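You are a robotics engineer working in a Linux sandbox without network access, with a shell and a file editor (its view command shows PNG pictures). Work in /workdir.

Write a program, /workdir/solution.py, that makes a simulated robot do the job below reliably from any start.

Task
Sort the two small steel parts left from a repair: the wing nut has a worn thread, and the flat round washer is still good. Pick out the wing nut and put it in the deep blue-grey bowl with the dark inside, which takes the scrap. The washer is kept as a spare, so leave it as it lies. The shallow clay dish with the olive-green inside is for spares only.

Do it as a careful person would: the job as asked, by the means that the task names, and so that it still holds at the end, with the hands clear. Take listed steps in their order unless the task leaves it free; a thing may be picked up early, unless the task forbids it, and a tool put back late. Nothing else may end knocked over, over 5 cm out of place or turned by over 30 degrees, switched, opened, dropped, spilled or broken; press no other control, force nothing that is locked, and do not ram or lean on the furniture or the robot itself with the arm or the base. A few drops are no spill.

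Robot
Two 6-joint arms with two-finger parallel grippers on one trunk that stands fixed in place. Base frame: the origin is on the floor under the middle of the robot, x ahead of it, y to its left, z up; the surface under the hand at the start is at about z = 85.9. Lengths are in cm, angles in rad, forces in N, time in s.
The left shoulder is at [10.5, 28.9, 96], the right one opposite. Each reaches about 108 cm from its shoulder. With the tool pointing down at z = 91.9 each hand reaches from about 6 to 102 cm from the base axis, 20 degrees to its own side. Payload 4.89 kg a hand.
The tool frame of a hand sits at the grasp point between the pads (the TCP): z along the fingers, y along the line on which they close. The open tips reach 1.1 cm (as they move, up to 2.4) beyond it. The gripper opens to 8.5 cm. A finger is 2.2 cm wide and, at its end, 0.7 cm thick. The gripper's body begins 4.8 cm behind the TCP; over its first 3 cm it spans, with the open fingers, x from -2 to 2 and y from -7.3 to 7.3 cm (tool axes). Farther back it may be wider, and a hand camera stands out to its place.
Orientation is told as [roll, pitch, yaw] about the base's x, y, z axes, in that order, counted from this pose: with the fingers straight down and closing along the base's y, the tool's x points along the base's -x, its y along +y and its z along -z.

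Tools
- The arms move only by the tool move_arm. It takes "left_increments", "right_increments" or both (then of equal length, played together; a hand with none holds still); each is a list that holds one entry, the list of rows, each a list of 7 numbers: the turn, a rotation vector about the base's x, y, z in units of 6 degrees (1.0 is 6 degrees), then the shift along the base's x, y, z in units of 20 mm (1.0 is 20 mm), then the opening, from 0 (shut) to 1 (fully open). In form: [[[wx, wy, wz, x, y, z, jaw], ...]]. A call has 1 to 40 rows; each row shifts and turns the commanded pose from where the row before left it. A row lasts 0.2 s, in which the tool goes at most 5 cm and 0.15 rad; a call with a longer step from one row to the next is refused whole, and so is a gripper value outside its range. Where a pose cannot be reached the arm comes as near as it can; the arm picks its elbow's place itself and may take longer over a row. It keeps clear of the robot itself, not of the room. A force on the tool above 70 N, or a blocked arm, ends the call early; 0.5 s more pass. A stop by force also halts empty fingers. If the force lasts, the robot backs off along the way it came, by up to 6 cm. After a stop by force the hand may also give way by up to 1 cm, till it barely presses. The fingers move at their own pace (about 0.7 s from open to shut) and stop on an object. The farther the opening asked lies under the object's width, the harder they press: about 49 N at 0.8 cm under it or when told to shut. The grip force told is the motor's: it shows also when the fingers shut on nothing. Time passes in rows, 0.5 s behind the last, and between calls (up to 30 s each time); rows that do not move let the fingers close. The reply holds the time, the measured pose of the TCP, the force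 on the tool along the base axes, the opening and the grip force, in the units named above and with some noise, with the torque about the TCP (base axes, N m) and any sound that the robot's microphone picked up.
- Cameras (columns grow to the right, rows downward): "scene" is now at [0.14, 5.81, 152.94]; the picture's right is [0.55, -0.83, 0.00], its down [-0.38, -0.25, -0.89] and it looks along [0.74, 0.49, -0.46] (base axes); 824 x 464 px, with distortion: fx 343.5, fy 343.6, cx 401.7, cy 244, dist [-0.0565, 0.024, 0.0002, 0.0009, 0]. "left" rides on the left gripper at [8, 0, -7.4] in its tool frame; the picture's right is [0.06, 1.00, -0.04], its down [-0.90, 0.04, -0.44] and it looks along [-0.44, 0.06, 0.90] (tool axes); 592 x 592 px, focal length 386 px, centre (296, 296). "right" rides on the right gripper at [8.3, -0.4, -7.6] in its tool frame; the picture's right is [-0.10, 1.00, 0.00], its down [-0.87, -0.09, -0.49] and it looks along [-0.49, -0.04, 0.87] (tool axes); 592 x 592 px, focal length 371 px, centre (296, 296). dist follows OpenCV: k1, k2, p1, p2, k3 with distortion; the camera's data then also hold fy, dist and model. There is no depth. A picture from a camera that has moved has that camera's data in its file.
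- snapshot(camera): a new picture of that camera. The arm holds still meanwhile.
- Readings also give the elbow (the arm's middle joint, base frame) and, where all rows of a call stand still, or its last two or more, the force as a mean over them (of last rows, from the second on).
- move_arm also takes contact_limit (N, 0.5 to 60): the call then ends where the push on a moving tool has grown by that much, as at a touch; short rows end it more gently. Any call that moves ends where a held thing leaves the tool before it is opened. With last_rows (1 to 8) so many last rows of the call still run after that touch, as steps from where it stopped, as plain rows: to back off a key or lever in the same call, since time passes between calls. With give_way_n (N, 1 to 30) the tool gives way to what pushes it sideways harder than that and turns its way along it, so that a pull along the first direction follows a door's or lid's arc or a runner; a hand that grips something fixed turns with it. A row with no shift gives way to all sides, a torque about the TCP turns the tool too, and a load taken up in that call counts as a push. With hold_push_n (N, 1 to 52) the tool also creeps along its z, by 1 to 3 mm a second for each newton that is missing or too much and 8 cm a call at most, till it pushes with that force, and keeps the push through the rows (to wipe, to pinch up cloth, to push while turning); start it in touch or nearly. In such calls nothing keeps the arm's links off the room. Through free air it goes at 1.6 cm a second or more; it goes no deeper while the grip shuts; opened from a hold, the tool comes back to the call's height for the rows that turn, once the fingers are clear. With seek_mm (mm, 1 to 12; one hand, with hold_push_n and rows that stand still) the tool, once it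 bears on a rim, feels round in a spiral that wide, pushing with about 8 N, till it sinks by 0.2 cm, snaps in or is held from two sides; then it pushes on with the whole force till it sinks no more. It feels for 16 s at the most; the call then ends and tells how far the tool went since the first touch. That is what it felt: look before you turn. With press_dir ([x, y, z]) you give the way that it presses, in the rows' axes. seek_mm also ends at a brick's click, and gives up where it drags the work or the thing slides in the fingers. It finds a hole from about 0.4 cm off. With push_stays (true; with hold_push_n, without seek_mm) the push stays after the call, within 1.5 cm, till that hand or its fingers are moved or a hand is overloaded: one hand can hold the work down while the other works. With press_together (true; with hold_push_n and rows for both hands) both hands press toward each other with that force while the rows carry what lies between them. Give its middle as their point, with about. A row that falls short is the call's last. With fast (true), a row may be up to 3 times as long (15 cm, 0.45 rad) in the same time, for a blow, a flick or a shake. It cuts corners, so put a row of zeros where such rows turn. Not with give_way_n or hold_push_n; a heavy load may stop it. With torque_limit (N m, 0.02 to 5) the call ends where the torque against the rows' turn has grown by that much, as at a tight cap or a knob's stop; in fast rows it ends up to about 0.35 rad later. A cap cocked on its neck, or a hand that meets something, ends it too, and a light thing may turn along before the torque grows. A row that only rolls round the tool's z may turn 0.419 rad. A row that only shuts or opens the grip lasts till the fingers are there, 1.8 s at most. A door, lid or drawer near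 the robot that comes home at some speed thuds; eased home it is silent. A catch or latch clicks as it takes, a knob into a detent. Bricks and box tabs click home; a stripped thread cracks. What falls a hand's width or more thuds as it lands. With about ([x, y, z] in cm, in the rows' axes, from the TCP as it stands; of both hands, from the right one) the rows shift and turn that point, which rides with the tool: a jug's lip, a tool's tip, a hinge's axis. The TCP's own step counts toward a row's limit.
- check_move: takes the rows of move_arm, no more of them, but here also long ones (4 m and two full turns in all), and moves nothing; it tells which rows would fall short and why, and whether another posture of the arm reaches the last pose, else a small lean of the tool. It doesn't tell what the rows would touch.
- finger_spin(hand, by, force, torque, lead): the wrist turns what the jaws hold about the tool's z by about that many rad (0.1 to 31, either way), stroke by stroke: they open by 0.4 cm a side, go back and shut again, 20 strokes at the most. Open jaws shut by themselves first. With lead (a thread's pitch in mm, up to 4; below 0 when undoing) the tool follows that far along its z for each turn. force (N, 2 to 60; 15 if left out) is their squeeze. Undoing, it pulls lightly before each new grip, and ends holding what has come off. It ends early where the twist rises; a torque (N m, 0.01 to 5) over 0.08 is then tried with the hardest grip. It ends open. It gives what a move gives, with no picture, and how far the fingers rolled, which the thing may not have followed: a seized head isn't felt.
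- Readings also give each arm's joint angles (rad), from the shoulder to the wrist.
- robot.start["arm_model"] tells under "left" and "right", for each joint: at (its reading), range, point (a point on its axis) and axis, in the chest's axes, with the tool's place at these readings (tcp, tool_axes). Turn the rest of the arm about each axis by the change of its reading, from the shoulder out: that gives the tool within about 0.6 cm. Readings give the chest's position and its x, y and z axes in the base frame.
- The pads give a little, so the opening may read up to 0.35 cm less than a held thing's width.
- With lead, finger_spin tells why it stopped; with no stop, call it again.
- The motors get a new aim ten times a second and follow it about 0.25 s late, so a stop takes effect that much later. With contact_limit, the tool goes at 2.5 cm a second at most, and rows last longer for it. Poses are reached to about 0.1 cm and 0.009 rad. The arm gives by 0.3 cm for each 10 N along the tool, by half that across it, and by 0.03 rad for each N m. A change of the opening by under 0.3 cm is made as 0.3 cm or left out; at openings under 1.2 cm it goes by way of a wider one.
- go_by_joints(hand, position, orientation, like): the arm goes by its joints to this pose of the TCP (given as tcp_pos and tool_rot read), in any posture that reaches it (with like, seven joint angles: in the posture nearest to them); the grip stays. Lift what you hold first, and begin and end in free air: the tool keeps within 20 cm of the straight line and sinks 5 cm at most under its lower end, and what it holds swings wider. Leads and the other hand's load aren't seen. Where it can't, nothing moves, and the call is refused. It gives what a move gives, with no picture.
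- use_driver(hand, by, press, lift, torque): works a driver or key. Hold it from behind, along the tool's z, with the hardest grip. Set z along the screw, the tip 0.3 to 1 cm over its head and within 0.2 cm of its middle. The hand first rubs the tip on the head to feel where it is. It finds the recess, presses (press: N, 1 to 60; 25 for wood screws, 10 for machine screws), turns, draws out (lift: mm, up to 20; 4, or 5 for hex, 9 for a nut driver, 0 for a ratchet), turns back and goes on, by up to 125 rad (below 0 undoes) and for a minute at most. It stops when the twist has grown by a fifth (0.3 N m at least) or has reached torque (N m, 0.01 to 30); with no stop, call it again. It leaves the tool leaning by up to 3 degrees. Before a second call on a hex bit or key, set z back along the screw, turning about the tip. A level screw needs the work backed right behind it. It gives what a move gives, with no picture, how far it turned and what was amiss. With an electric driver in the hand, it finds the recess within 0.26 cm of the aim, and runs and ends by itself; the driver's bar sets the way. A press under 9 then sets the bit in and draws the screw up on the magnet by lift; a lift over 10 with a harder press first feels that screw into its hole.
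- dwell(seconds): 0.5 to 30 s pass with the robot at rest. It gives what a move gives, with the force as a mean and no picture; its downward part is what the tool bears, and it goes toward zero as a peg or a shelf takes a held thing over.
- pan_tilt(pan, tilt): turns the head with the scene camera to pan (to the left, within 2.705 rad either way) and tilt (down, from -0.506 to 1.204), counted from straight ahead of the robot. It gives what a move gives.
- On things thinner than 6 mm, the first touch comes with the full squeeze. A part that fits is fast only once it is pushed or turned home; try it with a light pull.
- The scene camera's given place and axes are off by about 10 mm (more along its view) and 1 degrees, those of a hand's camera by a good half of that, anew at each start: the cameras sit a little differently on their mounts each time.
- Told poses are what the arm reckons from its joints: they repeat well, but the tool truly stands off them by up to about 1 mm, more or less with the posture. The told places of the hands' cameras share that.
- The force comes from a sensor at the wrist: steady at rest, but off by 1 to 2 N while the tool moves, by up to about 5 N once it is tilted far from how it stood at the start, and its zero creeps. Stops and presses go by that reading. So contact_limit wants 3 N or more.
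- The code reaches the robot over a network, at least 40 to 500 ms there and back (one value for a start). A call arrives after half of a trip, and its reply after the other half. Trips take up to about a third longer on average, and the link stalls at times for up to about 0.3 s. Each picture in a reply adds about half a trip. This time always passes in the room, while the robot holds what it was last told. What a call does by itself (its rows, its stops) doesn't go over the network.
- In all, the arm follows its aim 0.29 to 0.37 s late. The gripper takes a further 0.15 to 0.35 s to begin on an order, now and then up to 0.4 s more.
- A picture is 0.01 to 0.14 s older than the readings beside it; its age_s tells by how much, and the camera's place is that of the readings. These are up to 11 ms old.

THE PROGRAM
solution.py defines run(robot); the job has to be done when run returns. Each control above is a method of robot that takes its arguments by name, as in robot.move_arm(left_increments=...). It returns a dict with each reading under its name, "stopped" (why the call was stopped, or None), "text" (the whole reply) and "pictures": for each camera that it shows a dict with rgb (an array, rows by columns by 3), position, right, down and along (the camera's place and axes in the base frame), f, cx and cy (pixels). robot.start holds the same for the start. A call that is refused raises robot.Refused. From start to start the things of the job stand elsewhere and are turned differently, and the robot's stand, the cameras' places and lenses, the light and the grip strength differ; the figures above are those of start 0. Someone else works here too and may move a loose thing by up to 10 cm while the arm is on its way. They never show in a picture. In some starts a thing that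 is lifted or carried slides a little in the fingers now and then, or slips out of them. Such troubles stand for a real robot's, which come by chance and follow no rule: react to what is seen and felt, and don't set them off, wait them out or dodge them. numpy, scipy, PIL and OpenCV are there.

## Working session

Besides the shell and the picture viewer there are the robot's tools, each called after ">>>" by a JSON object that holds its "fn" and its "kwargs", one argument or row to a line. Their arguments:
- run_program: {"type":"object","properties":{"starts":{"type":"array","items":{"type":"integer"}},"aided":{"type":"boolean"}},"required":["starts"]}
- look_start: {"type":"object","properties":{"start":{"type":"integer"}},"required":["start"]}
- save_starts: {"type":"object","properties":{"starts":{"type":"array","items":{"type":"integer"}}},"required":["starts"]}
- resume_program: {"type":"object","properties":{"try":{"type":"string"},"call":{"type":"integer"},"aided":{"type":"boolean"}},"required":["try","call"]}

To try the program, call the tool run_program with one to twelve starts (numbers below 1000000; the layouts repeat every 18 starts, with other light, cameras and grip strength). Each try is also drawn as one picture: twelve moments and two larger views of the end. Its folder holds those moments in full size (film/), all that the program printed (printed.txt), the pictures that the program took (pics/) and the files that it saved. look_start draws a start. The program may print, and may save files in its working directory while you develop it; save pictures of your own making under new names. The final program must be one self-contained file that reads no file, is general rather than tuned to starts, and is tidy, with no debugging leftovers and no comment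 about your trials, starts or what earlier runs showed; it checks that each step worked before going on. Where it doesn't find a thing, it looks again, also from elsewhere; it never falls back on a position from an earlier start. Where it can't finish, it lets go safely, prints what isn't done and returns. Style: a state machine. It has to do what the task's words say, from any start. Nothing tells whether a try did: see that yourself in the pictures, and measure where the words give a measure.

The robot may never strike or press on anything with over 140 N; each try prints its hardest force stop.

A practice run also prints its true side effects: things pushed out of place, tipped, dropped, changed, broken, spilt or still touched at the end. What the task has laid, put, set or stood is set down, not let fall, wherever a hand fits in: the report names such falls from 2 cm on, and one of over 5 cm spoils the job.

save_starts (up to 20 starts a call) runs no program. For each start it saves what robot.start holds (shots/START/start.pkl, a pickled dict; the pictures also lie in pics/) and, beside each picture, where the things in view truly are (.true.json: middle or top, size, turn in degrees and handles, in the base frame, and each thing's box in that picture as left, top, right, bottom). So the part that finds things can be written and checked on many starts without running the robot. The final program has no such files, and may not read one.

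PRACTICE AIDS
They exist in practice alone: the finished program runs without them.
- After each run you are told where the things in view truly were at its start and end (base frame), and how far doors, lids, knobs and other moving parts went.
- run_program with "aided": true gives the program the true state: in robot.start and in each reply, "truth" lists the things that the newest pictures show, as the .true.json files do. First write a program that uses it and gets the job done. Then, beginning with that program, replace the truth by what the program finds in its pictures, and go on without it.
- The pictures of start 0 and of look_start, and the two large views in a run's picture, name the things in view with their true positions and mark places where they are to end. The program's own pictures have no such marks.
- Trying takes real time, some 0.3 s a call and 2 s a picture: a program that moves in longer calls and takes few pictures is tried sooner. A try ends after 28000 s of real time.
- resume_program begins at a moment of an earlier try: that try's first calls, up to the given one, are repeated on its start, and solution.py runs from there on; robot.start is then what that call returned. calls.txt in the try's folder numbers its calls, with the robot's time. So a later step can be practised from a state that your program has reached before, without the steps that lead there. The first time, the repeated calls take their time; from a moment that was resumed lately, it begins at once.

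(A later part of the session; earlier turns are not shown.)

```bash
cd /workdir/dev; ls; cat build.sh; wc -l p*.py; cat p0_head.py p1_see.py
```

```text
build.sh
build_see.sh
cache.pkl
data.py
explore1.py
explore2.py
explore_base.py
kin.py
mont.py
old1
p0_head.py
p1_see.py
p2_move.py
p3_plan.py
p4_job.py
p9_dev.py
replay.py
see.py
summ.py
summ2.py
t_114.py
t_all.py
t_arm.py
t_bag.py
t_ev.py
t_floor.py
t_h.py
t_log.py
t_nut.py
t_ov.py
t_rim.py
t_v.py
t_wash.py
cd /workdir/dev
sh build_see.sh
cat p0_head.py p1_see.py p2_move.py p3_plan.py p4_job.py | grep -v DBG > /workdir/solution.py
if [ "$1" != final ]; then echo "INJECT = ${2:-None}" >> /workdir/solution.py; cat p9_dev.py >> /workdir/solution.py; fi
python3 -c "import ast;ast.parse(open('/workdir/solution.py').read())"
  112 p0_head.py
  449 p1_see.py
  145 p2_move.py
  240 p3_plan.py
  347 p4_job.py
   75 p9_dev.py
 1368 total
"""Pick the wing nut out of the clay dish and set it down in the blue-grey bowl.

One hand does the job with its camera turned on top, so that the tool can lean
forward for reach while the camera looks down on the work. The program has four
parts: seeing, moving, planning, and the state machine that uses them.
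Lengths are in cm and angles in rad, in the base frame unless said otherwise.
"""
from collections import Counter
from copy import copy
from dataclasses import dataclass, replace
from enum import Enum, auto
from functools import lru_cache
from itertools import product

import cv2
import numpy as np
from scipy import ndimage
from scipy.optimize import least_squares
from scipy.spatial.transform import Rotation

DEG = np.pi / 180
UP = np.array([0.0, 0.0, 1.0])

FULL_OPENING = 8.5
PAD_HALF_WIDTH = 1.1
PAD_THICKNESS = 0.7
PAD_CORNER = 0.3
RELEASE_GAP = 1.5


def turn(vector):
    return Rotation.from_rotvec(vector).as_matrix()


def unit(vector):
    return vector / np.linalg.norm(vector, axis=-1, keepdims=True)


def level(heading):
    """Horizontal unit vector(s) with the given heading(s)."""
    return np.stack([np.cos(heading), np.sin(heading), np.zeros_like(heading)], axis=-1)


def circle(count):
    return level(np.arange(count) * 2 * np.pi / count)


def at_height(point, z):
    return np.array([point[0], point[1], z])


def apart(a, b):
    """Horizontal distance(s)."""
    return np.linalg.norm((np.asarray(a) - b)[..., :2], axis=-1)


@dataclass(frozen=True)
class Pose:
    """A tool pose; the columns of axes are the tool's x, y and z."""
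    position: np.ndarray
    axes: np.ndarray

    @classmethod
    def leaning(cls, position, heading, tilt):
        """Fingers tilted from straight down toward the heading, with the camera on that side."""
        x = np.cos(tilt) * level(heading) + np.sin(tilt) * UP
        z = np.sin(tilt) * level(heading) - np.cos(tilt) * UP
        return cls(position, np.column_stack([x, level(heading - 90 * DEG), z]))

    @property
    def tilt(self):
        return np.arccos(np.clip(-self.axes[2, 2], -1, 1))

    def shifted(self, by):
        return Pose(self.position + by, self.axes)

    def to_base(self, points):
        return self.position + points @ self.axes.T

    def to_tool(self, points):
        return (points - self.position) @ self.axes


def tip_reach(opening):
    """How far the finger tips stand beyond the TCP; they swing on a link as they shut."""
    return np.sqrt(5.7 ** 2 - (opening / 2 - 0.55) ** 2) - 3.25


def finger_boxes(opening):
    """The palm, and pad, rib and links of both fingers, as ranges of x, y and z in the tool frame."""
    inner, tip = opening / 2, tip_reach(opening)
    boxes = [(PAD_HALF_WIDTH, PAD_THICKNESS, tip - 3.8, tip), (0.8, 1.4, tip - 4.2, tip - 1.0),
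             (1.6, 3.1, tip - 6.0, tip - 4.2), (2.0, max(3.1, 5.4 - inner), -5.0, tip - 6.0)]
    palm = ((-3.2, 3.2), (-3, 3), (-6.5, -5.8))
    return [palm] + [((-half, half), (side * inner, side * (inner + thick)), (back, front))
                     for half, thick, back, front in boxes for side in (-1, 1)]


@lru_cache(maxsize=None)
def hand_points(opening):
    """Points along the edges of the fingers, the gripper's body and the camera."""
    body = [((-2, 2), (-7.3, 7.3), (-7.8, -4.8)), ((-3.8, 3.8), (-4, 4), (-14, -7.8)),
            ((6, 10), (-2, 2), (-10.5, -6.5))]
    edges = []
    for box in finger_boxes(opening) + body:
        for axis, (low, high) in enumerate(box):
            spans = list(box)
            spans[axis] = np.linspace(low, high, 4 + int(abs(high - low)))
            edges += product(*spans)
    return np.array(edges)


# ---------------------------------------------------------------- seeing

def sample(image, pixels):
    """Bilinear values of a one-channel image at (column, row) places; 0 outside."""
    return ndimage.map_coordinates(image, [pixels[..., 1], pixels[..., 0]], order=1)


class Grid:
    """A horizontal square raster: columns run along x, rows along y."""

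    def __init__(self, centre, half, scale):
        self.centre, self.scale = np.asarray(centre, float), scale
        self.middle = int(np.ceil(half * scale))
        self.size = 2 * self.middle + 1

    def pixels(self, points):
        return (points[..., :2] - self.centre[:2]) * self.scale + self.middle

    def points(self, pixels=None):
        if pixels is None:
            pixels = np.dstack(np.meshgrid(np.arange(self.size), np.arange(self.size)))
        offset = (np.asarray(pixels, float) - self.middle) / self.scale
        return self.centre + np.concatenate([offset, np.zeros_like(offset[..., :1])], axis=-1)


class Mount:
    """How a hand camera truly sits, against its told place and in its own axes."""

    def __init__(self):
        self.shift, self.twist, self.pivot = np.zeros(3), np.eye(3), np.zeros(3)


class View:
    """A picture of a hand camera, balanced so that the counter is white (1, 1, 1)."""

    def __init__(self, picture, mount, pose, opening):
        rgb = np.asarray(picture["rgb"], np.float32)
        weakest = rgb.min(axis=2)
        low, high = np.percentile(weakest, [65, 90])
        white = rgb[(weakest >= low) & (weakest <= high)].mean(axis=0)
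        self.rgb = rgb / np.maximum(white, 1)
        self.told_axes = np.array([picture["right"], picture["down"], picture["along"]], float)
        self.told_eye = np.array(picture["position"], float)
        self.focal = picture["f"]
        self.middle = np.array([picture["cx"], picture["cy"]], float) - 0.5
        self.mount, self.pose, self.opening = mount, pose, opening
        self.wanted = np.ones(weakest.shape, np.uint8)

    @property
    def axes(self):
        return self.mount.twist.T @ self.told_axes

    @property
    def eye(self):
        mount = self.mount
        return self.told_eye + (mount.shift + mount.pivot - mount.twist @ mount.pivot) @ self.told_axes

    def project(self, points):
        local = (points - self.eye) @ self.axes.T
        return self.middle + self.focal * local[..., :2] / np.maximum(local[..., 2:], 1e-3)

    def on_plane(self, pixels, z):
        rays = np.c_[(pixels - self.middle) / self.focal, np.ones(len(pixels))] @ self.axes
        return self.cast(self.eye + rays, z)

    def cast(self, points, z):
        """Where the sight lines through these points meet the plane at height z."""
        rays = points - self.eye
        return self.eye + rays * (z - self.eye[2]) / rays[..., 2:]

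    def hull(self, points):
        """Mask of the pixels that a convex thing covers."""
        pixels = np.int32(np.clip(self.project(points), -1e4, 1e4))
        return cv2.fillConvexPoly(np.zeros_like(self.wanted), cv2.convexHull(pixels), 1)

    def unhidden(self):
        """Mask of the pixels that the fingers leave free."""
        fingers = [self.hull(self.pose.to_base(np.array(list(product(*box))))) for box in finger_boxes(self.opening)]
        return 1 - cv2.dilate(np.max(fingers, axis=0), np.ones((11, 11)))

    def only(self, mask):
        view = copy(self)
        view.wanted = np.uint8(mask)
        return view

    def rectify(self, grid):
        """The picture laid onto the grid, and the mask of the cells that it shows."""
        pixels = np.float32(np.clip(self.project(grid.points()), -1e4, 1e4))
        spacing = self.focal / np.linalg.norm(grid.centre - self.eye) / grid.scale
        smooth = cv2.GaussianBlur(self.rgb, (0, 0), max(0.5, 0.45 * spacing))
        top = cv2.remap(smooth, pixels, None, cv2.INTER_LINEAR, borderMode=cv2.BORDER_REPLICATE)
        return top, cv2.remap(self.wanted & self.unhidden(), pixels, None, cv2.INTER_NEAREST) > 0


def fit_mount_shift(views):
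    """Shift the camera's mount until the open pads fall on their dark outline.

    Tells whether the pads stood out well enough from what lay behind them in the views.
    """
    inner, tip = FULL_OPENING / 2, tip_reach(FULL_OPENING)
    brow_x, brow_z = PAD_HALF_WIDTH - 0.22 * PAD_CORNER, tip - 0.37 * PAD_CORNER
    edge, outward = [], []
    for side, t in product((-1, 1), np.linspace(0, 1, 6)):
        edge += [(-PAD_HALF_WIDTH, side * inner, tip - 0.7 - 1.8 * t),
                 (1.2 * t - 0.6, side * inner, tip),
                 (brow_x, side * (inner + 0.15 + 0.4 * t), brow_z)]
        outward += [(0, -side, 0), (0, -side, 0), (0.78, 0, 0.63)]
    view = views[-1]
    edge, outward = view.pose.to_base(np.array(edge)), np.array(outward) @ view.pose.axes.T
    view.mount.twist = np.eye(3)
    brightest = cv2.GaussianBlur(np.max([v.rgb.mean(axis=2) for v in views], axis=0), (0, 0), 1)
    shift = np.zeros(3)
    for step, count, probe in ((0.15, 13, 0.16), (0.05, 7, 0.07), (0.015, 7, 0.05)):
        trials = shift + step * np.array(list(product(range(-count, count + 1), repeat=3)))
        moved = edge - (trials @ view.axes)[:, None]
        outside = sample(brightest, view.project(moved + probe * outward))
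        inside = sample(brightest, view.project(moved - probe * outward))
        contrast = np.sqrt(np.clip(outside - inside, 0, 1) * (inside > 0)).mean(axis=1)
        shift = trials[contrast.argmax()]
    DBG['pads'] = contrast.max()
    if contrast.max() < 0.45:
        return False
    view.mount.shift = view.mount.shift + shift
    view.mount.pivot = view.axes @ (edge.mean(axis=0) - view.eye)
    return True


@dataclass(frozen=True)
class Ware:
    """A kind of round vessel; its proportions are in radii of the rim's inner edge."""
    rim_tint: tuple
    is_inside: object
    height: float
    depth: float
    floor_radius: float


def is_olive(r, g, b):
    return (g - b > 0.1 * (g + b) + 0.01) & (np.abs(r - g) < 0.14 * (r + g))


def is_dark(r, g, b):
    return (r + g + b < 0.75) & (b - r < 0.012)


DISH = Ware((1, -1, 0), is_olive, height=0.49, depth=0.395, floor_radius=0.78)
BOWL = Ware((-1, 0, 1), is_dark, height=0.76, depth=0.68, floor_radius=0.79)


@dataclass
class Sighting:
    """Pixels round a rim in one view, and the share of the rim that was traced."""
    view: View
    pixels: np.ndarray
    share: float

    def circle_at(self, z):
        points = self.view.on_plane(self.pixels, z)
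        return points.mean(axis=0), apart(points, points.mean(axis=0)).mean()


def rim_tint(top, ware):
    return top @ np.float32(ware.rim_tint) / (top.mean(axis=2) + 0.25)


def fit_circle(points):
    centre = np.linalg.lstsq(np.c_[2 * points, np.ones(len(points))], (points ** 2).sum(axis=1), rcond=None)[0][:2]
    return centre, np.linalg.norm(points - centre, axis=1).mean()


def trace_rim(view, ware, centre, radius):
    """Fit a circle to the edge where the inside's colour changes to the rim's."""
    spokes = circle(120)
    for band in (0.16, 0.05):
        grid = Grid(centre, 1.25 * radius, 90 / radius)
        top, shown = view.rectify(grid)
        radii = radius * np.arange(1 - band, 1 + band, 0.002)
        probes = centre + spokes[:, None] * radii[:, None]
        tint = cv2.GaussianBlur(rim_tint(top, ware), (0, 0), 1)
        lead = 0.015 * radius * spokes[:, None]
        rise = sample(tint, grid.pixels(probes + lead)) - sample(tint, grid.pixels(probes - lead))
        rise *= sample(np.float32(shown), grid.pixels(probes + lead)) > 0.99
        points = probes[np.arange(len(spokes)), rise.argmax(axis=1), :2][rise.max(axis=1) > 0.03]
        kept = points
        for tolerance in (0.08, 0.05, 0.03, 0.02, 0.02):
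            if len(kept) < 0.4 * len(spokes):
                return None
            middle, radius = fit_circle(kept)
            kept = points[np.abs(np.linalg.norm(points - middle, axis=1) / radius - 1) < tolerance]
        centre = at_height(middle, centre[2])
    return Sighting(view, view.project(centre + radius * circle(12)), len(kept) / len(spokes))


def find_rim(view, ware, near, within, radii):
    """Search about a point for a disc of the ware's inside colour ringed by its rim colour."""
    grid = Grid(near, within + 1.3 * radii[1], 4)
    top, shown = view.rectify(grid)
    inside = np.float32(ware.is_inside(*cv2.split(cv2.GaussianBlur(top, (0, 0), 1))) & shown)
    tint = rim_tint(top, ware)
    ridge = cv2.morphologyEx(tint, cv2.MORPH_TOPHAT, np.ones((15, 15)))
    rim = cv2.dilate(np.float32((tint > 0.04) & (ridge > 0.06) & shown), np.ones((3, 3)))
    found = []
    for radius in np.arange(radii[0], radii[1], 1 / grid.scale):
        stencil = Grid(np.zeros(3), 1.3 * radius, grid.scale)
        out = apart(stencil.points(), 0) / radius

        def share(mask, low, high):
            kernel = np.float32((out >= low) & (out < high))
            return cv2.filter2D(mask, -1, kernel / kernel.sum(), borderType=cv2.BORDER_CONSTANT)

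        score = (share(inside, 0, 0.92) - 0.5 * share(inside, 1.1, 1.3)) * share(rim, 1.0, 1.05)
        _, best, _, pixel = cv2.minMaxLoc(score)
        found.append((best, radius, pixel))
    best, radius, pixel = max(found)
    DBG['rim'] = best
    return trace_rim(view, ware, grid.points(pixel), radius) if best > 0.3 else None


@dataclass
class Vessel:
    ware: Ware
    centre: np.ndarray
    radius: float

    @classmethod
    def triangulated(cls, ware, sightings):
        """Fit the rim, and with it the camera's twist, to several views; None if they disagree."""
        mount = sightings[0].view.mount

        def misfit(guess):
            centre, radius, twist = guess[:3], guess[3], guess[4:]
            mount.twist = turn(twist)
            angles = [(apart(s.view.on_plane(s.pixels, centre[2]), centre) - radius)
                      / np.linalg.norm(s.view.eye - centre) for s in sightings]
            return np.concatenate(angles + [0.1 * twist])

        before = mount.twist
        centre, radius = sightings[-1].circle_at(sightings[-1].view.eye[2] - 20)
        fit = least_squares(misfit, np.r_[centre, radius, 0, 0, 0])
        DBG['tri'] = np.abs(fit.fun).mean()
        if np.abs(fit.fun).mean() > 0.004 or not 4 < fit.x[3] < 11:
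            mount.twist = before
            return None
        mount.twist = turn(fit.x[4:])
        return cls(ware, fit.x[:3], fit.x[3])

    @classmethod
    def standing(cls, ware, sighting, counter):
        """From one sighting of a vessel that stands on a counter of known height."""
        drop = sighting.view.eye[2] - counter
        radius = 1 / (1 / sighting.circle_at(counter)[1] + ware.height / drop)
        return cls(ware, *sighting.circle_at(counter + ware.height * radius))

    @property
    def foot(self):
        return self.centre[2] - self.ware.height * self.radius

    @property
    def floor(self):
        return self.centre - self.ware.depth * self.radius * UP

    @property
    def outer_radius(self):
        return 1.09 * self.radius

    def holds(self, points):
        return apart(points, self.centre) < (self.ware.floor_radius + 0.08) * self.radius

    def surface(self, points, margin):
        """Height of the vessel's highest part within the margin round each point, or 0."""
        out = apart(points, self.centre)
        wall = np.interp(out + margin, [self.ware.floor_radius * self.radius, self.radius],
                         [self.floor[2], self.centre[2]])
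        return np.where(out < self.outer_radius + margin, wall, 0)

    def mouth(self):
        return self.centre + 0.95 * self.radius * circle(32)

    def outline(self, margin):
        foot_radius = (self.ware.floor_radius + 0.08) * self.radius
        return np.vstack([self.centre + (self.outer_radius + margin) * circle(32),
                          at_height(self.centre, self.foot) + (foot_radius + margin) * circle(32)])


PART_LEVEL = 0.7
# How a wing nut can rest: on its base, on its side, on its wing tips, or along one wing.
NUT_RESTS = {"base": np.eye(3), "side": turn([90 * DEG, 0, 0]),
             "tips": turn([112 * DEG, 0, 0]), "wing": turn([0, 48 * DEG, 0])}
THIN_OUTLINE_WEIGHT = 0.8
WING_OUTLINE = [(0.19, 0.16), (0.44, 0.58), (0.5, 0.83), (0.475, 0.96), (0.42, 1.0), (0.36, 0.95), (0.16, 0.45)]


@dataclass(frozen=True)
class Nut:
    """A wing nut; place is the point of the supporting surface under its hub."""
    place: np.ndarray
    rest: str
    yaw: float
    span: float
    tallness: float = 0.53
    score: float = 0.0

    def parts(self):
        """Point sets: both wings, the hub's base and top, and the bore's two mouths."""
        wings = [np.array([(side * x, y, z) for x, z in WING_OUTLINE for y in (-0.04, 0.04)]) for side in (-1, 1)]
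        rings = [r * circle(16) + z * UP for r, z in ((0.205, 0), (0.165, 0.45), (0.09, 0), (0.09, 0.45))]
        pose = turn(self.yaw * UP) @ NUT_RESTS[self.rest] * self.span * np.array([1, 1, self.tallness])
        parts = [(part - 0.22 * UP) @ pose.T for part in wings + rings]
        lowest = min(part[:, 2].min() for part in parts)
        return [part + self.place - lowest * UP for part in parts]

    def points(self):
        """Points all along the nut's edges."""
        return np.vstack([part + share * (np.roll(part, 2, axis=0) - part)
                          for part in self.parts()[:4] for share in (0, 0.25, 0.5, 0.75)])

    def faces(self, eye):
        """Convex point sets with a grey value each, in the order in which to paint them."""
        wing_a, wing_b, base, top, base_bore, top_bore = self.parts()
        top_shows = (eye - self.place) @ (top - base).mean(axis=0) > 0
        end, bore = (top, top_bore) if top_shows else (base, base_bore)
        wings = [(wing_a, 250), (wing_b, 250)]
        hub = [(np.vstack([base, top]), 130), (end, 190), (bore, 0)]
        return hub + wings if self.rest in ("base", "wing") else wings + hub


@dataclass(frozen=True)
class Washer:
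    place: np.ndarray
    radius: float
    score: float = 0.0
    thickness: float = 0.3

    def faces(self, eye):
        top = self.place + self.thickness * UP
        return [(top + self.radius * circle(32), 250), (top + 0.5 * self.radius * circle(32), 0)]


def edge_field(image, shown=None, least=0.002):
    """Edge directions as double-angle vectors, of length near 1 wherever an edge is clear.

    Steel mirrors its surroundings, so neither an edge's sign nor its strength is used.
    """
    image = cv2.GaussianBlur(np.float32(image), (0, 0), 0.7)
    gx, gy = (np.atleast_3d(cv2.Scharr(image, -1, *order, scale=1 / 32)) for order in ((1, 0), (0, 1)))
    xx, yy, xy = (gx * gx).mean(axis=2), (gy * gy).mean(axis=2), (gx * gy).mean(axis=2)
    shown = np.ones(xx.shape, bool) if shown is None else shown
    grain = np.sqrt(np.median((xx + yy)[shown])) if shown.any() else 0
    return np.float32(np.dstack([xx - yy, 2 * xy]) * (shown / (xx + yy + (3 * grain + least) ** 2))[..., None])


def edges_seen(view, grid, rings=()):
    """The edge field of a view on a grid, less the edges along known rings (centre and radius)."""
    top, shown = view.rectify(grid)
    field = edge_field(np.sqrt(top + 0.05), shown)
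    for centre, radius in rings:
        ring = view.cast(centre + radius * circle(2), grid.centre[2])
        x, y, _ = np.moveaxis(grid.points() - ring.mean(axis=0), 2, 0)
        radial = (field * level(2 * np.arctan2(y, x))[..., :2]).sum(axis=2)
        on_ring = np.abs(np.hypot(x, y) - apart(*ring) / 2) < 0.22
        field[on_ring & (radial > 0.7 * np.linalg.norm(field, axis=2))] = 0
    return field


class Matcher:
    """Slides the drawn outline of a small part over a round patch, in several views at once."""
    PART_REACH = 3.4

    def __init__(self, views, near, within, scale, rings=()):
        self.views = views
        self.places = Grid(near, within, scale)
        self.allowed = apart(self.places.points(), near) <= within
        self.stencil = Grid(near + PART_LEVEL * UP, self.PART_REACH, scale)
        patch = Grid(self.stencil.centre, (self.places.middle + self.stencil.middle - 0.5) / scale, scale)
        self.fields = [edges_seen(view, patch, rings) for view in views]

    def outline(self, view, part):
        drawing = np.zeros((self.stencil.size, self.stencil.size), np.uint8)
        for points, grey in replace(part, place=self.places.centre).faces(view.eye):
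            pixels = self.stencil.pixels(view.cast(points, self.stencil.centre[2]))
            cv2.fillConvexPoly(drawing, cv2.convexHull(np.int32(np.round(16 * pixels))), grey, cv2.LINE_8, 4)
        outline = edge_field(drawing / 255, least=0.08)
        return outline / (np.linalg.norm(outline, axis=2).sum() + 1)

    def locate(self, part):
        """The part at its best place in the patch, with the share of its outline found there."""
        scores = [cv2.matchTemplate(field, self.outline(view, part), cv2.TM_CCORR)
                  for view, field in zip(self.views, self.fields)]
        _, best, _, pixel = cv2.minMaxLoc(np.mean(scores, axis=0) * self.allowed)
        return replace(part, place=self.places.points(pixel), score=best)


def best_of(parts):
    return max(parts, key=lambda part: part.score, default=None)


def find_washer(view, dish):
    matcher = Matcher([view], dish.floor, dish.ware.floor_radius * dish.radius, 14)
    washer = best_of(matcher.locate(Washer(dish.floor, radius)) for radius in np.arange(0.9, 1.6, 0.05))
    return washer if washer.score > 0.45 else None


def match_nut(views, near, span, rings):
    """The best match, however poor, of a wing nut on the surface close to a point."""
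    coarse = Matcher(views, near, 1.8, 14, rings)
    matches = []
    for rest in NUT_RESTS:
        yaws = np.arange(0, 180 if rest == "base" else 360, 7.5) * DEG
        nut = best_of(coarse.locate(Nut(near, rest, yaw, k * span)) for yaw in yaws for k in (0.95, 1.05))
        fine = Matcher(views, nut.place, 0.5, 20, rings)
        for step in (3 * DEG, 1.5 * DEG):
            nut = best_of(fine.locate(replace(nut, yaw=nut.yaw + k * step)) for k in range(-2, 3))
            nut = best_of(fine.locate(replace(nut, span=k * span)) for k in np.arange(0.88, 1.16, 0.03))
            nut = best_of(fine.locate(replace(nut, tallness=k)) for k in (0.48, 0.53, 0.58))
        matches.append(replace(nut, score=nut.score * (THIN_OUTLINE_WEIGHT if rest == "wing" else 1)))
    DBG['nuts'] = matches
    return best_of(matches)


def busy_spots(views, near, within, rings, count):
    """Places where edges of many directions meet, the busiest first. Long edges cancel out."""
    grid = Grid(near + PART_LEVEL * UP, within + 2, 12)
    busy = 0
    for view in views:
        field = edges_seen(view, grid, rings)
        strength = cv2.GaussianBlur(np.linalg.norm(field, axis=2), (0, 0), 0.3 * grid.scale)
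        agreement = np.linalg.norm(cv2.GaussianBlur(field, (0, 0), 0.3 * grid.scale), axis=2)
        busy += cv2.GaussianBlur(strength - agreement, (0, 0), 0.6 * grid.scale)
    points = grid.points()
    busy *= apart(points, near) < within
    spots = []
    while len(spots) < count and busy.max() > 0:
        spots.append(grid.points(cv2.minMaxLoc(busy)[3]))
        DBG.setdefault('busy', []).append(busy.max())
        busy[apart(points, spots[-1]) < 2.2] = 0
    return spots


def large_patches(mask, least_area):
    _, labels, stats, _ = cv2.connectedComponentsWithStats(np.uint8(mask), connectivity=4)
    return mask & (stats[labels, cv2.CC_STAT_AREA] > least_area)


def is_bare(rgb):
    """Where a picture shows the counter: light and without colour."""
    weakest, strongest = rgb.min(axis=2), rgb.max(axis=2)
    return (weakest > 0.3) & (strongest - weakest < 0.25 * strongest)
```

```bash
cd /workdir/dev; cat p2_move.py p3_plan.py
```

```text
# ---------------------------------------------------------------- moving

class Setback(Exception):
    """A step did not end as planned."""


class Arm:
    """One arm: its reach, its moves and its camera."""
    TOOL_DOWN = np.diag([-1.0, 1.0, -1.0])
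    MOST_ROWS, MOST_TURN = 40, 0.12

    def __init__(self, robot, side):
        self.robot, self.side, self.reading = robot, side, robot.start
        self.sign = 1 if side == "left" else -1
        self.mount = Mount()
        self.asked_opening = FULL_OPENING
        self.home = self.pose
        model = robot.start["arm_model"][side]
        point, axis = np.array(model["point"]), np.array(model["axis"])
        wrist = point[5] + axis[5] * ((point[6] - point[5]) @ axis[5])
        self.shoulder = point[0] + robot.start["chest position"]
        self.offset = (wrist - point[0]) @ axis[1]
        self.length = np.linalg.norm(np.cross(np.diff(point[[1, 3, 4]], axis=0), axis[1]), axis=1).sum()
        self.wrist_length = np.linalg.norm(wrist - point[5])
        self.tool_length = np.linalg.norm(wrist - model["tcp"])
        self.most_roll = np.abs(model["range"][6]).min() - 0.05

    @property
    def pose(self):
        angles = self.reading[self.side + "_tool_rot"]
        return Pose(np.array(self.reading[self.side + "_tcp_pos"], float),
                    Rotation.from_euler("xyz", angles).as_matrix() @ self.TOOL_DOWN)

    @property
    def opening(self):
        return float(np.clip(self.reading[self.side + "_grip_width"], 0, FULL_OPENING))

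    @property
    def holding(self):
        return self.asked_opening == 0 and self.opening > 0.15

    def wrist_frame(self, position, pointing):
        """The wrist's centre, the normal of the arm's plane and the wrist link's direction."""
        wrist = position - self.tool_length * pointing
        x, y, _ = wrist - self.shoulder
        normal = level(np.arctan2(y, x) + np.arccos(np.clip(self.offset / np.hypot(x, y), -1, 1)))
        return wrist, normal, unit(np.cross(pointing, normal))

    def roll(self, pose):
        """The last joint's angle at a pose, up to its sign."""
        link = self.wrist_frame(pose.position, pose.axes[:, 2])[2]
        return np.arctan2(link @ pose.axes[:, 1], -link @ pose.axes[:, 0])

    def reaches(self, pose, spare=0.0):
        wrist, normal, link = self.wrist_frame(pose.position, pose.axes[:, 2])
        stretch = np.linalg.norm(wrist - self.wrist_length * link - self.offset * normal - self.shoulder)
        return stretch < self.length - 0.3 - spare and abs(self.roll(pose)) < self.most_roll - 0.1 * spare

    def wrist_points(self, pose):
        """Points round the lower side of the wrist's housings and of the forearm's end."""
        wrist, normal, link = self.wrist_frame(pose.position, pose.axes[:, 2])
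        knuckle = wrist - self.wrist_length * link
        centres = np.array([wrist, knuckle - 3 * link, knuckle - 1.1 * self.offset * normal])
        shell = 4.8 * np.vstack([circle(6), -UP])
        return (centres[:, None] + shell).reshape(-1, 3)

    def between(self, start, goal, pace):
        """Poses on a straight line, one per row; the last joint never passes its stop."""
        first, last = self.roll(start), self.roll(goal)

        def pose_at(share):
            position = start.position + share * (goal.position - start.position)
            z = unit((1 - share) * start.axes[:, 2] + share * goal.axes[:, 2])
            x = turn(z * (first + share * (last - first))) @ -self.wrist_frame(position, z)[2]
            return Pose(position, np.column_stack([x, np.cross(z, x), z]))

        turning = 5 * np.linalg.norm(self.turns([pose_at(k / 5) for k in range(6)]), axis=1).max()
        count = 1 + int(max(np.linalg.norm(goal.position - start.position) / pace, turning / self.MOST_TURN))
        return [pose_at(k / count) for k in range(1, count + 1)]

    @staticmethod
    def turns(poses):
        return Rotation.from_matrix([b.axes @ a.axes.T for a, b in zip(poses, poses[1:])]).as_rotvec()

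    def path(self, waypoints, pace):
        poses = [self.pose]
        for goal in waypoints:
            poses += self.between(poses[-1], goal, pace)
        return poses

    def play(self, steps, openings, **options):
        """Send rows of turn and shift; returns why the robot stopped early, or None."""
        rows = np.c_[steps, np.broadcast_to(openings, len(steps)) / FULL_OPENING]
        for first in range(0, len(rows), self.MOST_ROWS):
            options[self.side + "_increments"] = [rows[first:first + self.MOST_ROWS].tolist()]
            self.reading = self.robot.move_arm(**options)
            if self.reading["stopped"]:
                return self.reading["stopped"]
        return None

    def follow(self, waypoints, pace, **options):
        poses = self.path(waypoints, pace)
        poses.append(poses[-1])
        shifts = np.diff([pose.position for pose in poses], axis=0)
        return self.play(np.c_[self.turns(poses) / (6 * DEG), shifts / 2], self.asked_opening, **options)

    def go(self, *waypoints, pace=3.0):
        """Move through free air, and make sure of having arrived."""
        for remaining in (waypoints, waypoints[-1:]):
            stopped = self.follow(remaining, pace)
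            if stopped:
                raise Setback(stopped)
            miss = np.linalg.norm(self.pose.position - waypoints[-1].position)
            if miss < 0.4:
                return
        raise Setback(f"the {self.side} hand stayed {miss:.1f} cm short of its goal")

    def feel_down(self, goal, tolerance):
        """Sink gently to a pose; returns how far above it a touch ended the move.

        A touch that comes earlier than the tolerance counts only if it repeats.
        """
        gap = np.inf
        for _ in range(4):
            stopped = self.follow([goal], 0.25, contact_limit=4)
            before, gap = gap, self.pose.position[2] - goal.position[2]
            if not stopped or gap < tolerance or before - gap < 0.2:
                break
        return gap

    def grip(self, opening):
        self.asked_opening = min(opening, FULL_OPENING)
        self.play(np.zeros((3, 6)), self.asked_opening)

    def shut_gently(self):
        """Shut in small steps, so that the part can settle between the pads."""
        openings = np.arange(self.opening - 0.35, 0.5, -0.35)
        self.play(np.zeros((len(openings), 6)), openings)
        self.grip(0)

    def look(self):
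        picture = self.robot.snapshot(camera=self.side)["pictures"][self.side]
        return View(picture, self.mount, self.pose, self.opening)


# ---------------------------------------------------------------- planning

class Worktop:
    """What has been seen of the counter and of the things on it."""
    CLUTTER_AREA, CLUTTER_HEIGHT, CLUTTER_BERTH = 15.0, 24.0, 8.0

    def __init__(self, dish, bowl):
        self.dish, self.bowl, self.washer = dish, bowl, None
        self.chart = self.room = None

    @property
    def height(self):
        return self.dish.foot

    @property
    def middle(self):
        return at_height((self.dish.centre + self.bowl.centre) / 2, self.height)

    @property
    def nut_span(self):
        return 0.57 * self.dish.radius

    def off_vessels(self, view, margin):
        return (view.hull(self.dish.outline(margin)) | view.hull(self.bowl.outline(margin))) == 0

    def chart_clutter(self, views):
        """Map how far each place is from anything large that no view showed as counter, dish or bowl."""
        self.chart = Grid(self.middle, 50, 2)
        seen = np.zeros((self.chart.size, self.chart.size), bool)
        bare = np.zeros_like(seen)
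        for view in views:
            top, shown = view.only(self.off_vessels(view, 1.2)).rectify(self.chart)
            seen |= shown
            bare |= shown & (cv2.morphologyEx(np.uint8(shown & ~is_bare(top)), cv2.MORPH_CLOSE, np.ones((7, 7))) == 0)
        clutter = large_patches(seen & ~bare, self.CLUTTER_AREA * self.chart.scale ** 2)
        self.room = ndimage.distance_transform_edt(~clutter) / self.chart.scale

    def room_at(self, points):
        column, row = np.moveaxis(self.chart.pixels(points), -1, 0)
        return ndimage.map_coordinates(self.room, [row, column], order=1, mode="nearest")

    def crowding(self, points):
        """0 when all points keep well away from the clutter, and inf when a low one is next to it."""
        near = np.clip(1 - self.room_at(points) / self.CLUTTER_BERTH, 0, 1) ** 2
        low = np.clip((self.height + self.CLUTTER_HEIGHT - points[:, 2]) / 8, 0, 1)
        crowding = (near * low).max()
        return crowding if crowding < 0.7 else np.inf

    def surface(self, points, margin=0.0):
        return np.maximum(self.height, np.maximum(self.dish.surface(points, margin),
                                                  self.bowl.surface(points, margin)))

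    def clearance(self, points, margin):
        """Least height of the points over what lies within the margin round them."""
        surface = self.surface(points, margin)
        if self.washer is not None:
            over = apart(points, self.washer.place) < self.washer.radius + margin
            surface = np.maximum(surface, over * (self.washer.place[2] + self.washer.thickness + 0.1))
        return (points[:, 2] - surface).min()

    def vessel_at(self, point):
        return next((vessel for vessel in (self.dish, self.bowl) if vessel.holds(point)), None)

    def counter_in(self, view):
        """Mask of the pixels that show the counter, or small things on it."""
        outside = self.off_vessels(view, 0.25)
        things = outside & (view.unhidden() > 0) & ~is_bare(cv2.GaussianBlur(view.rgb, (0, 0), 1))
        clutter = large_patches(things, self.CLUTTER_AREA * (view.focal / (view.eye[2] - self.height)) ** 2)
        return outside & (cv2.dilate(np.uint8(clutter), np.ones((11, 11))) == 0)

    def rings(self):
        """The edges of the dish's floor and of the washer."""
        rings = [(self.dish.floor, self.dish.ware.floor_radius * self.dish.radius)]
        if self.washer is not None:
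            rings += [(self.washer.place + self.washer.thickness * UP, k * self.washer.radius) for k in (0.5, 1)]
        return rings

    def matches(self, views, near, within, count):
        spots = busy_spots(views, near, within, self.rings(), count)
        return [match_nut(views, at_height(spot, near[2]), self.nut_span, self.rings()) for spot in spots]

    def nuts_in(self, views, vessel):
        """Matches of the wing nut on a vessel's floor."""
        views = [view.only(view.hull(vessel.mouth())) for view in views]
        nuts = self.matches(views, vessel.floor, vessel.ware.floor_radius * vessel.radius, 3)
        return [nut for nut in nuts if apart(nut.points(), vessel.centre).max() < 0.97 * vessel.radius
                and apart(nut.place, vessel.centre) < vessel.ware.floor_radius * vessel.radius]

    def nuts_on_counter(self, views, near, within, count):
        """Matches of the wing nut on the free counter, no farther than it can have been carried."""
        views = [view.only(self.counter_in(view)) for view in views]
        nuts = self.matches(views, at_height(near, self.height), within, count)
        onward = unit(self.bowl.floor - self.dish.floor)
        return [nut for nut in nuts if self.vessel_at(nut.place) is None and self.room_at(nut.place[None]) > 2
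                and (nut.place - self.bowl.floor) @ onward < 3]


def cheapest(options, surcharge):
    """The best plan among (cost, plan) pairs; surcharge is added lazily, and is inf for a bad plan."""
    best, least = None, np.inf
    for cost, plan in sorted(options, key=lambda option: option[0]):
        if cost >= least:
            break
        cost += surcharge(plan)
        if cost < least:
            best, least = plan, cost
    DBG['cost'] = least
    return best


@dataclass(frozen=True)
class Grasp:
    """A raised grasp keeps the finger tips above the washer; any other feels for the floor."""
    pose: Pose
    opening: float
    raised: bool


class Planner:
    """Chooses poses and routes that an arm reaches and that keep it off the other things."""
    HEADINGS = np.arange(-180, 180, 5) * DEG
    TILTS = np.arange(3, 48, 4) * DEG
    HOVER = 3.2
    SPARE_REACH = 0.5

    def __init__(self, arm, worktop):
        self.arm, self.worktop = arm, worktop

    def body(self, pose, opening, load=()):
        tool = np.vstack([hand_points(round(opening, 1)), np.reshape(load, (-1, 3))])
        return np.vstack([pose.to_base(tool), self.arm.wrist_points(pose)])

    def surcharge(self, pose, opening, margin, clearance, headroom):
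        """Cost of standing at a pose from which the hand can still rise by the headroom."""
        if not all(self.arm.reaches(pose.shifted(rise * UP), self.SPARE_REACH) for rise in (headroom, 0)):
            return np.inf
        body = self.body(pose, opening)
        return 8 * self.worktop.crowding(body) if self.worktop.clearance(body, margin) > clearance else np.inf

    def leans(self, position):
        """Headings and tilts that nearly reach a place, with a cost for turning the hand."""
        roll = self.arm.roll(self.arm.pose)
        for heading, tilt in product(self.HEADINGS, self.TILTS):
            pose = Pose.leaning(position, heading, tilt)
            if self.arm.reaches(pose, spare=-6):
                yield 0.3 * abs(self.arm.roll(pose) - roll) + 0.4 * heading ** 2, heading, tilt

    def lookout(self, target, height, tilt_wanted, aside=0.0):
        """A pose at some height over a target from which the camera has it in plain view."""
        options = []
        for cost, heading, tilt in self.leans(target + height * UP - 0.3 * height * level(0.0)):
            back = 3 + max(0, height * np.tan(tilt - 20 * DEG) - 1)
            for side in (0, -2.5, 2.5):
                position = target + height * UP - back * level(heading) + (aside + side) * level(heading + 90 * DEG)
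                options.append((cost + ((tilt - tilt_wanted) / (12 * DEG)) ** 2 + 0.1 * abs(side),
                                Pose.leaning(position, heading, tilt)))
        return cheapest(options, lambda pose: 2 * self.surcharge(pose, FULL_OPENING, 1.5, 1.5, 0))

    def grasps(self, nut):
        """Ways to take the nut, with their costs: best across its wings, low, and with room to spare."""
        points, tip = nut.points(), tip_reach(1.2)
        # An upright pad would jam between the wings of a nut that lies on its side; its corner does not.
        least_tilt, best_tilt = (0, 20 * DEG) if nut.rest in ("base", "wing") else (22 * DEG, 33 * DEG)
        for cost, heading, tilt in self.leans(nut.place + 6 * UP):
            ahead = level(heading)
            cost += 8 * np.sin(heading - nut.yaw) ** 2 + ((tilt - best_tilt) / (28 * DEG)) ** 2
            # The pads' lowest corner goes a little short of the hub, so that their faces bite on it.
            bite = (min(0.5 / np.tan(tilt), 2 * PAD_HALF_WIDTH) - 0.5 * np.tan(tilt)) / 2
            lowest = Pose.leaning(nut.place - bite * ahead, heading, tilt)
            lowest = lowest.shifted(lowest.axes @ [PAD_HALF_WIDTH, 0, -tip])
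            if tilt < least_tilt or self.surcharge(lowest, 2, 0, -2.5, self.HOVER - 1) == np.inf:
                continue
            for raised, slide in product((False, True), (0, -0.4, 0.4, -1, 1)):
                pose = lowest.shifted((0.45 if raised else 0.05) * UP + slide * ahead)
                x, y, z = pose.to_tool(points).T
                behind_front = (x - PAD_HALF_WIDTH) * np.cos(tilt) + (z - tip) * np.sin(tilt) < 0.3
                met = y[behind_front & (x > -PAD_HALF_WIDTH - 0.3) & (z < tip + 0.3)]
                if len(met) == 0:
                    continue
                pose = pose.shifted(pose.axes[:, 1] * (met.max() + met.min()) / 2)
                for gap in (0.8, 0.5, 0.25):
                    yield (cost + 3 * (0.8 - gap) ** 2 + 2.5 * raised + 4 * slide ** 2,
                           Grasp(pose, np.ptp(met) + 2 * gap, raised))

    def grasp(self, nut):
        def surcharge(grasp):
            cost = self.surcharge(grasp.pose, grasp.opening, 0.25, 0, self.HOVER)
            shutting = (self.body(grasp.pose, share * grasp.opening) for share in (0.2, 0.6))
            free = cost < np.inf and all(self.worktop.clearance(body, 0.25) > 0 for body in shutting)
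            return cost if free else np.inf

        return cheapest(self.grasps(nut), surcharge)

    def set_down(self, load, opening):
        """The pose at which the load (points in the tool frame) rests in the middle of the bowl."""
        bowl, options = self.worktop.bowl, []
        tips = np.vstack([load, hand_points(round(self.arm.opening, 1))])
        for cost, heading, tilt in self.leans(bowl.centre + 4 * UP):
            pose = Pose.leaning(np.zeros(3), heading, tilt)
            foot = at_height(pose.to_base(load).mean(axis=0), pose.to_base(tips)[:, 2].min())
            for slide in (0, -1.2, 1.2):
                options.append((cost + ((tilt - self.arm.pose.tilt) / (20 * DEG)) ** 2 + 0.5 * abs(slide),
                                pose.shifted(bowl.floor - foot + slide * level(heading))))
        headroom = self.rim_headroom
        return cheapest(options, lambda pose: 2 * self.surcharge(pose, opening, 0.8, -0.3, headroom))

    @property
    def rim_headroom(self):
        """The rise that takes a hand from the bowl's floor to clear of its rim."""
        bowl = self.worktop.bowl
        return bowl.centre[2] - bowl.floor[2] + 1.5

    def route(self, goal, opening, load=()):
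        """Waypoints to a goal: straight if that is free, else higher up or nearer to the robot."""
        start, over_rim = self.arm.pose, self.worktop.bowl.centre[2] + 4.2
        routes = [[goal]]
        for z, first, second in product((over_rim, over_rim + 4), (0, 4, 9, 14), (0, 4, 9)):
            routes.append([pose.shifted([-back, 0, max(0, z - pose.position[2])])
                           for pose, back in ((start, first), (goal, second))] + [goal])

        def length(route):
            return np.linalg.norm(np.diff([pose.position for pose in [start] + route], axis=0), axis=1).sum()

        def clearance(pose):
            return self.worktop.clearance(self.body(pose, opening, load), 0.2)

        wanted = min(1.0, clearance(start) - 0.1, clearance(goal) - 0.1)

        def surcharge(route):
            poses = self.arm.path(route, 1.0)[1:]
            if not all(self.arm.reaches(pose) and clearance(pose) > wanted for pose in poses):
                return np.inf
            bodies = [self.body(pose, opening, load) for pose in poses]
            tight = sum(self.worktop.clearance(body, 1.5) < 1.0 for body in bodies)
            crowding = [self.worktop.crowding(body) for body in bodies]
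            return 3 * tight + 30 * max(crowding) + 30 * np.mean(crowding)

        return cheapest([(length(route), route) for route in routes], surcharge)
```

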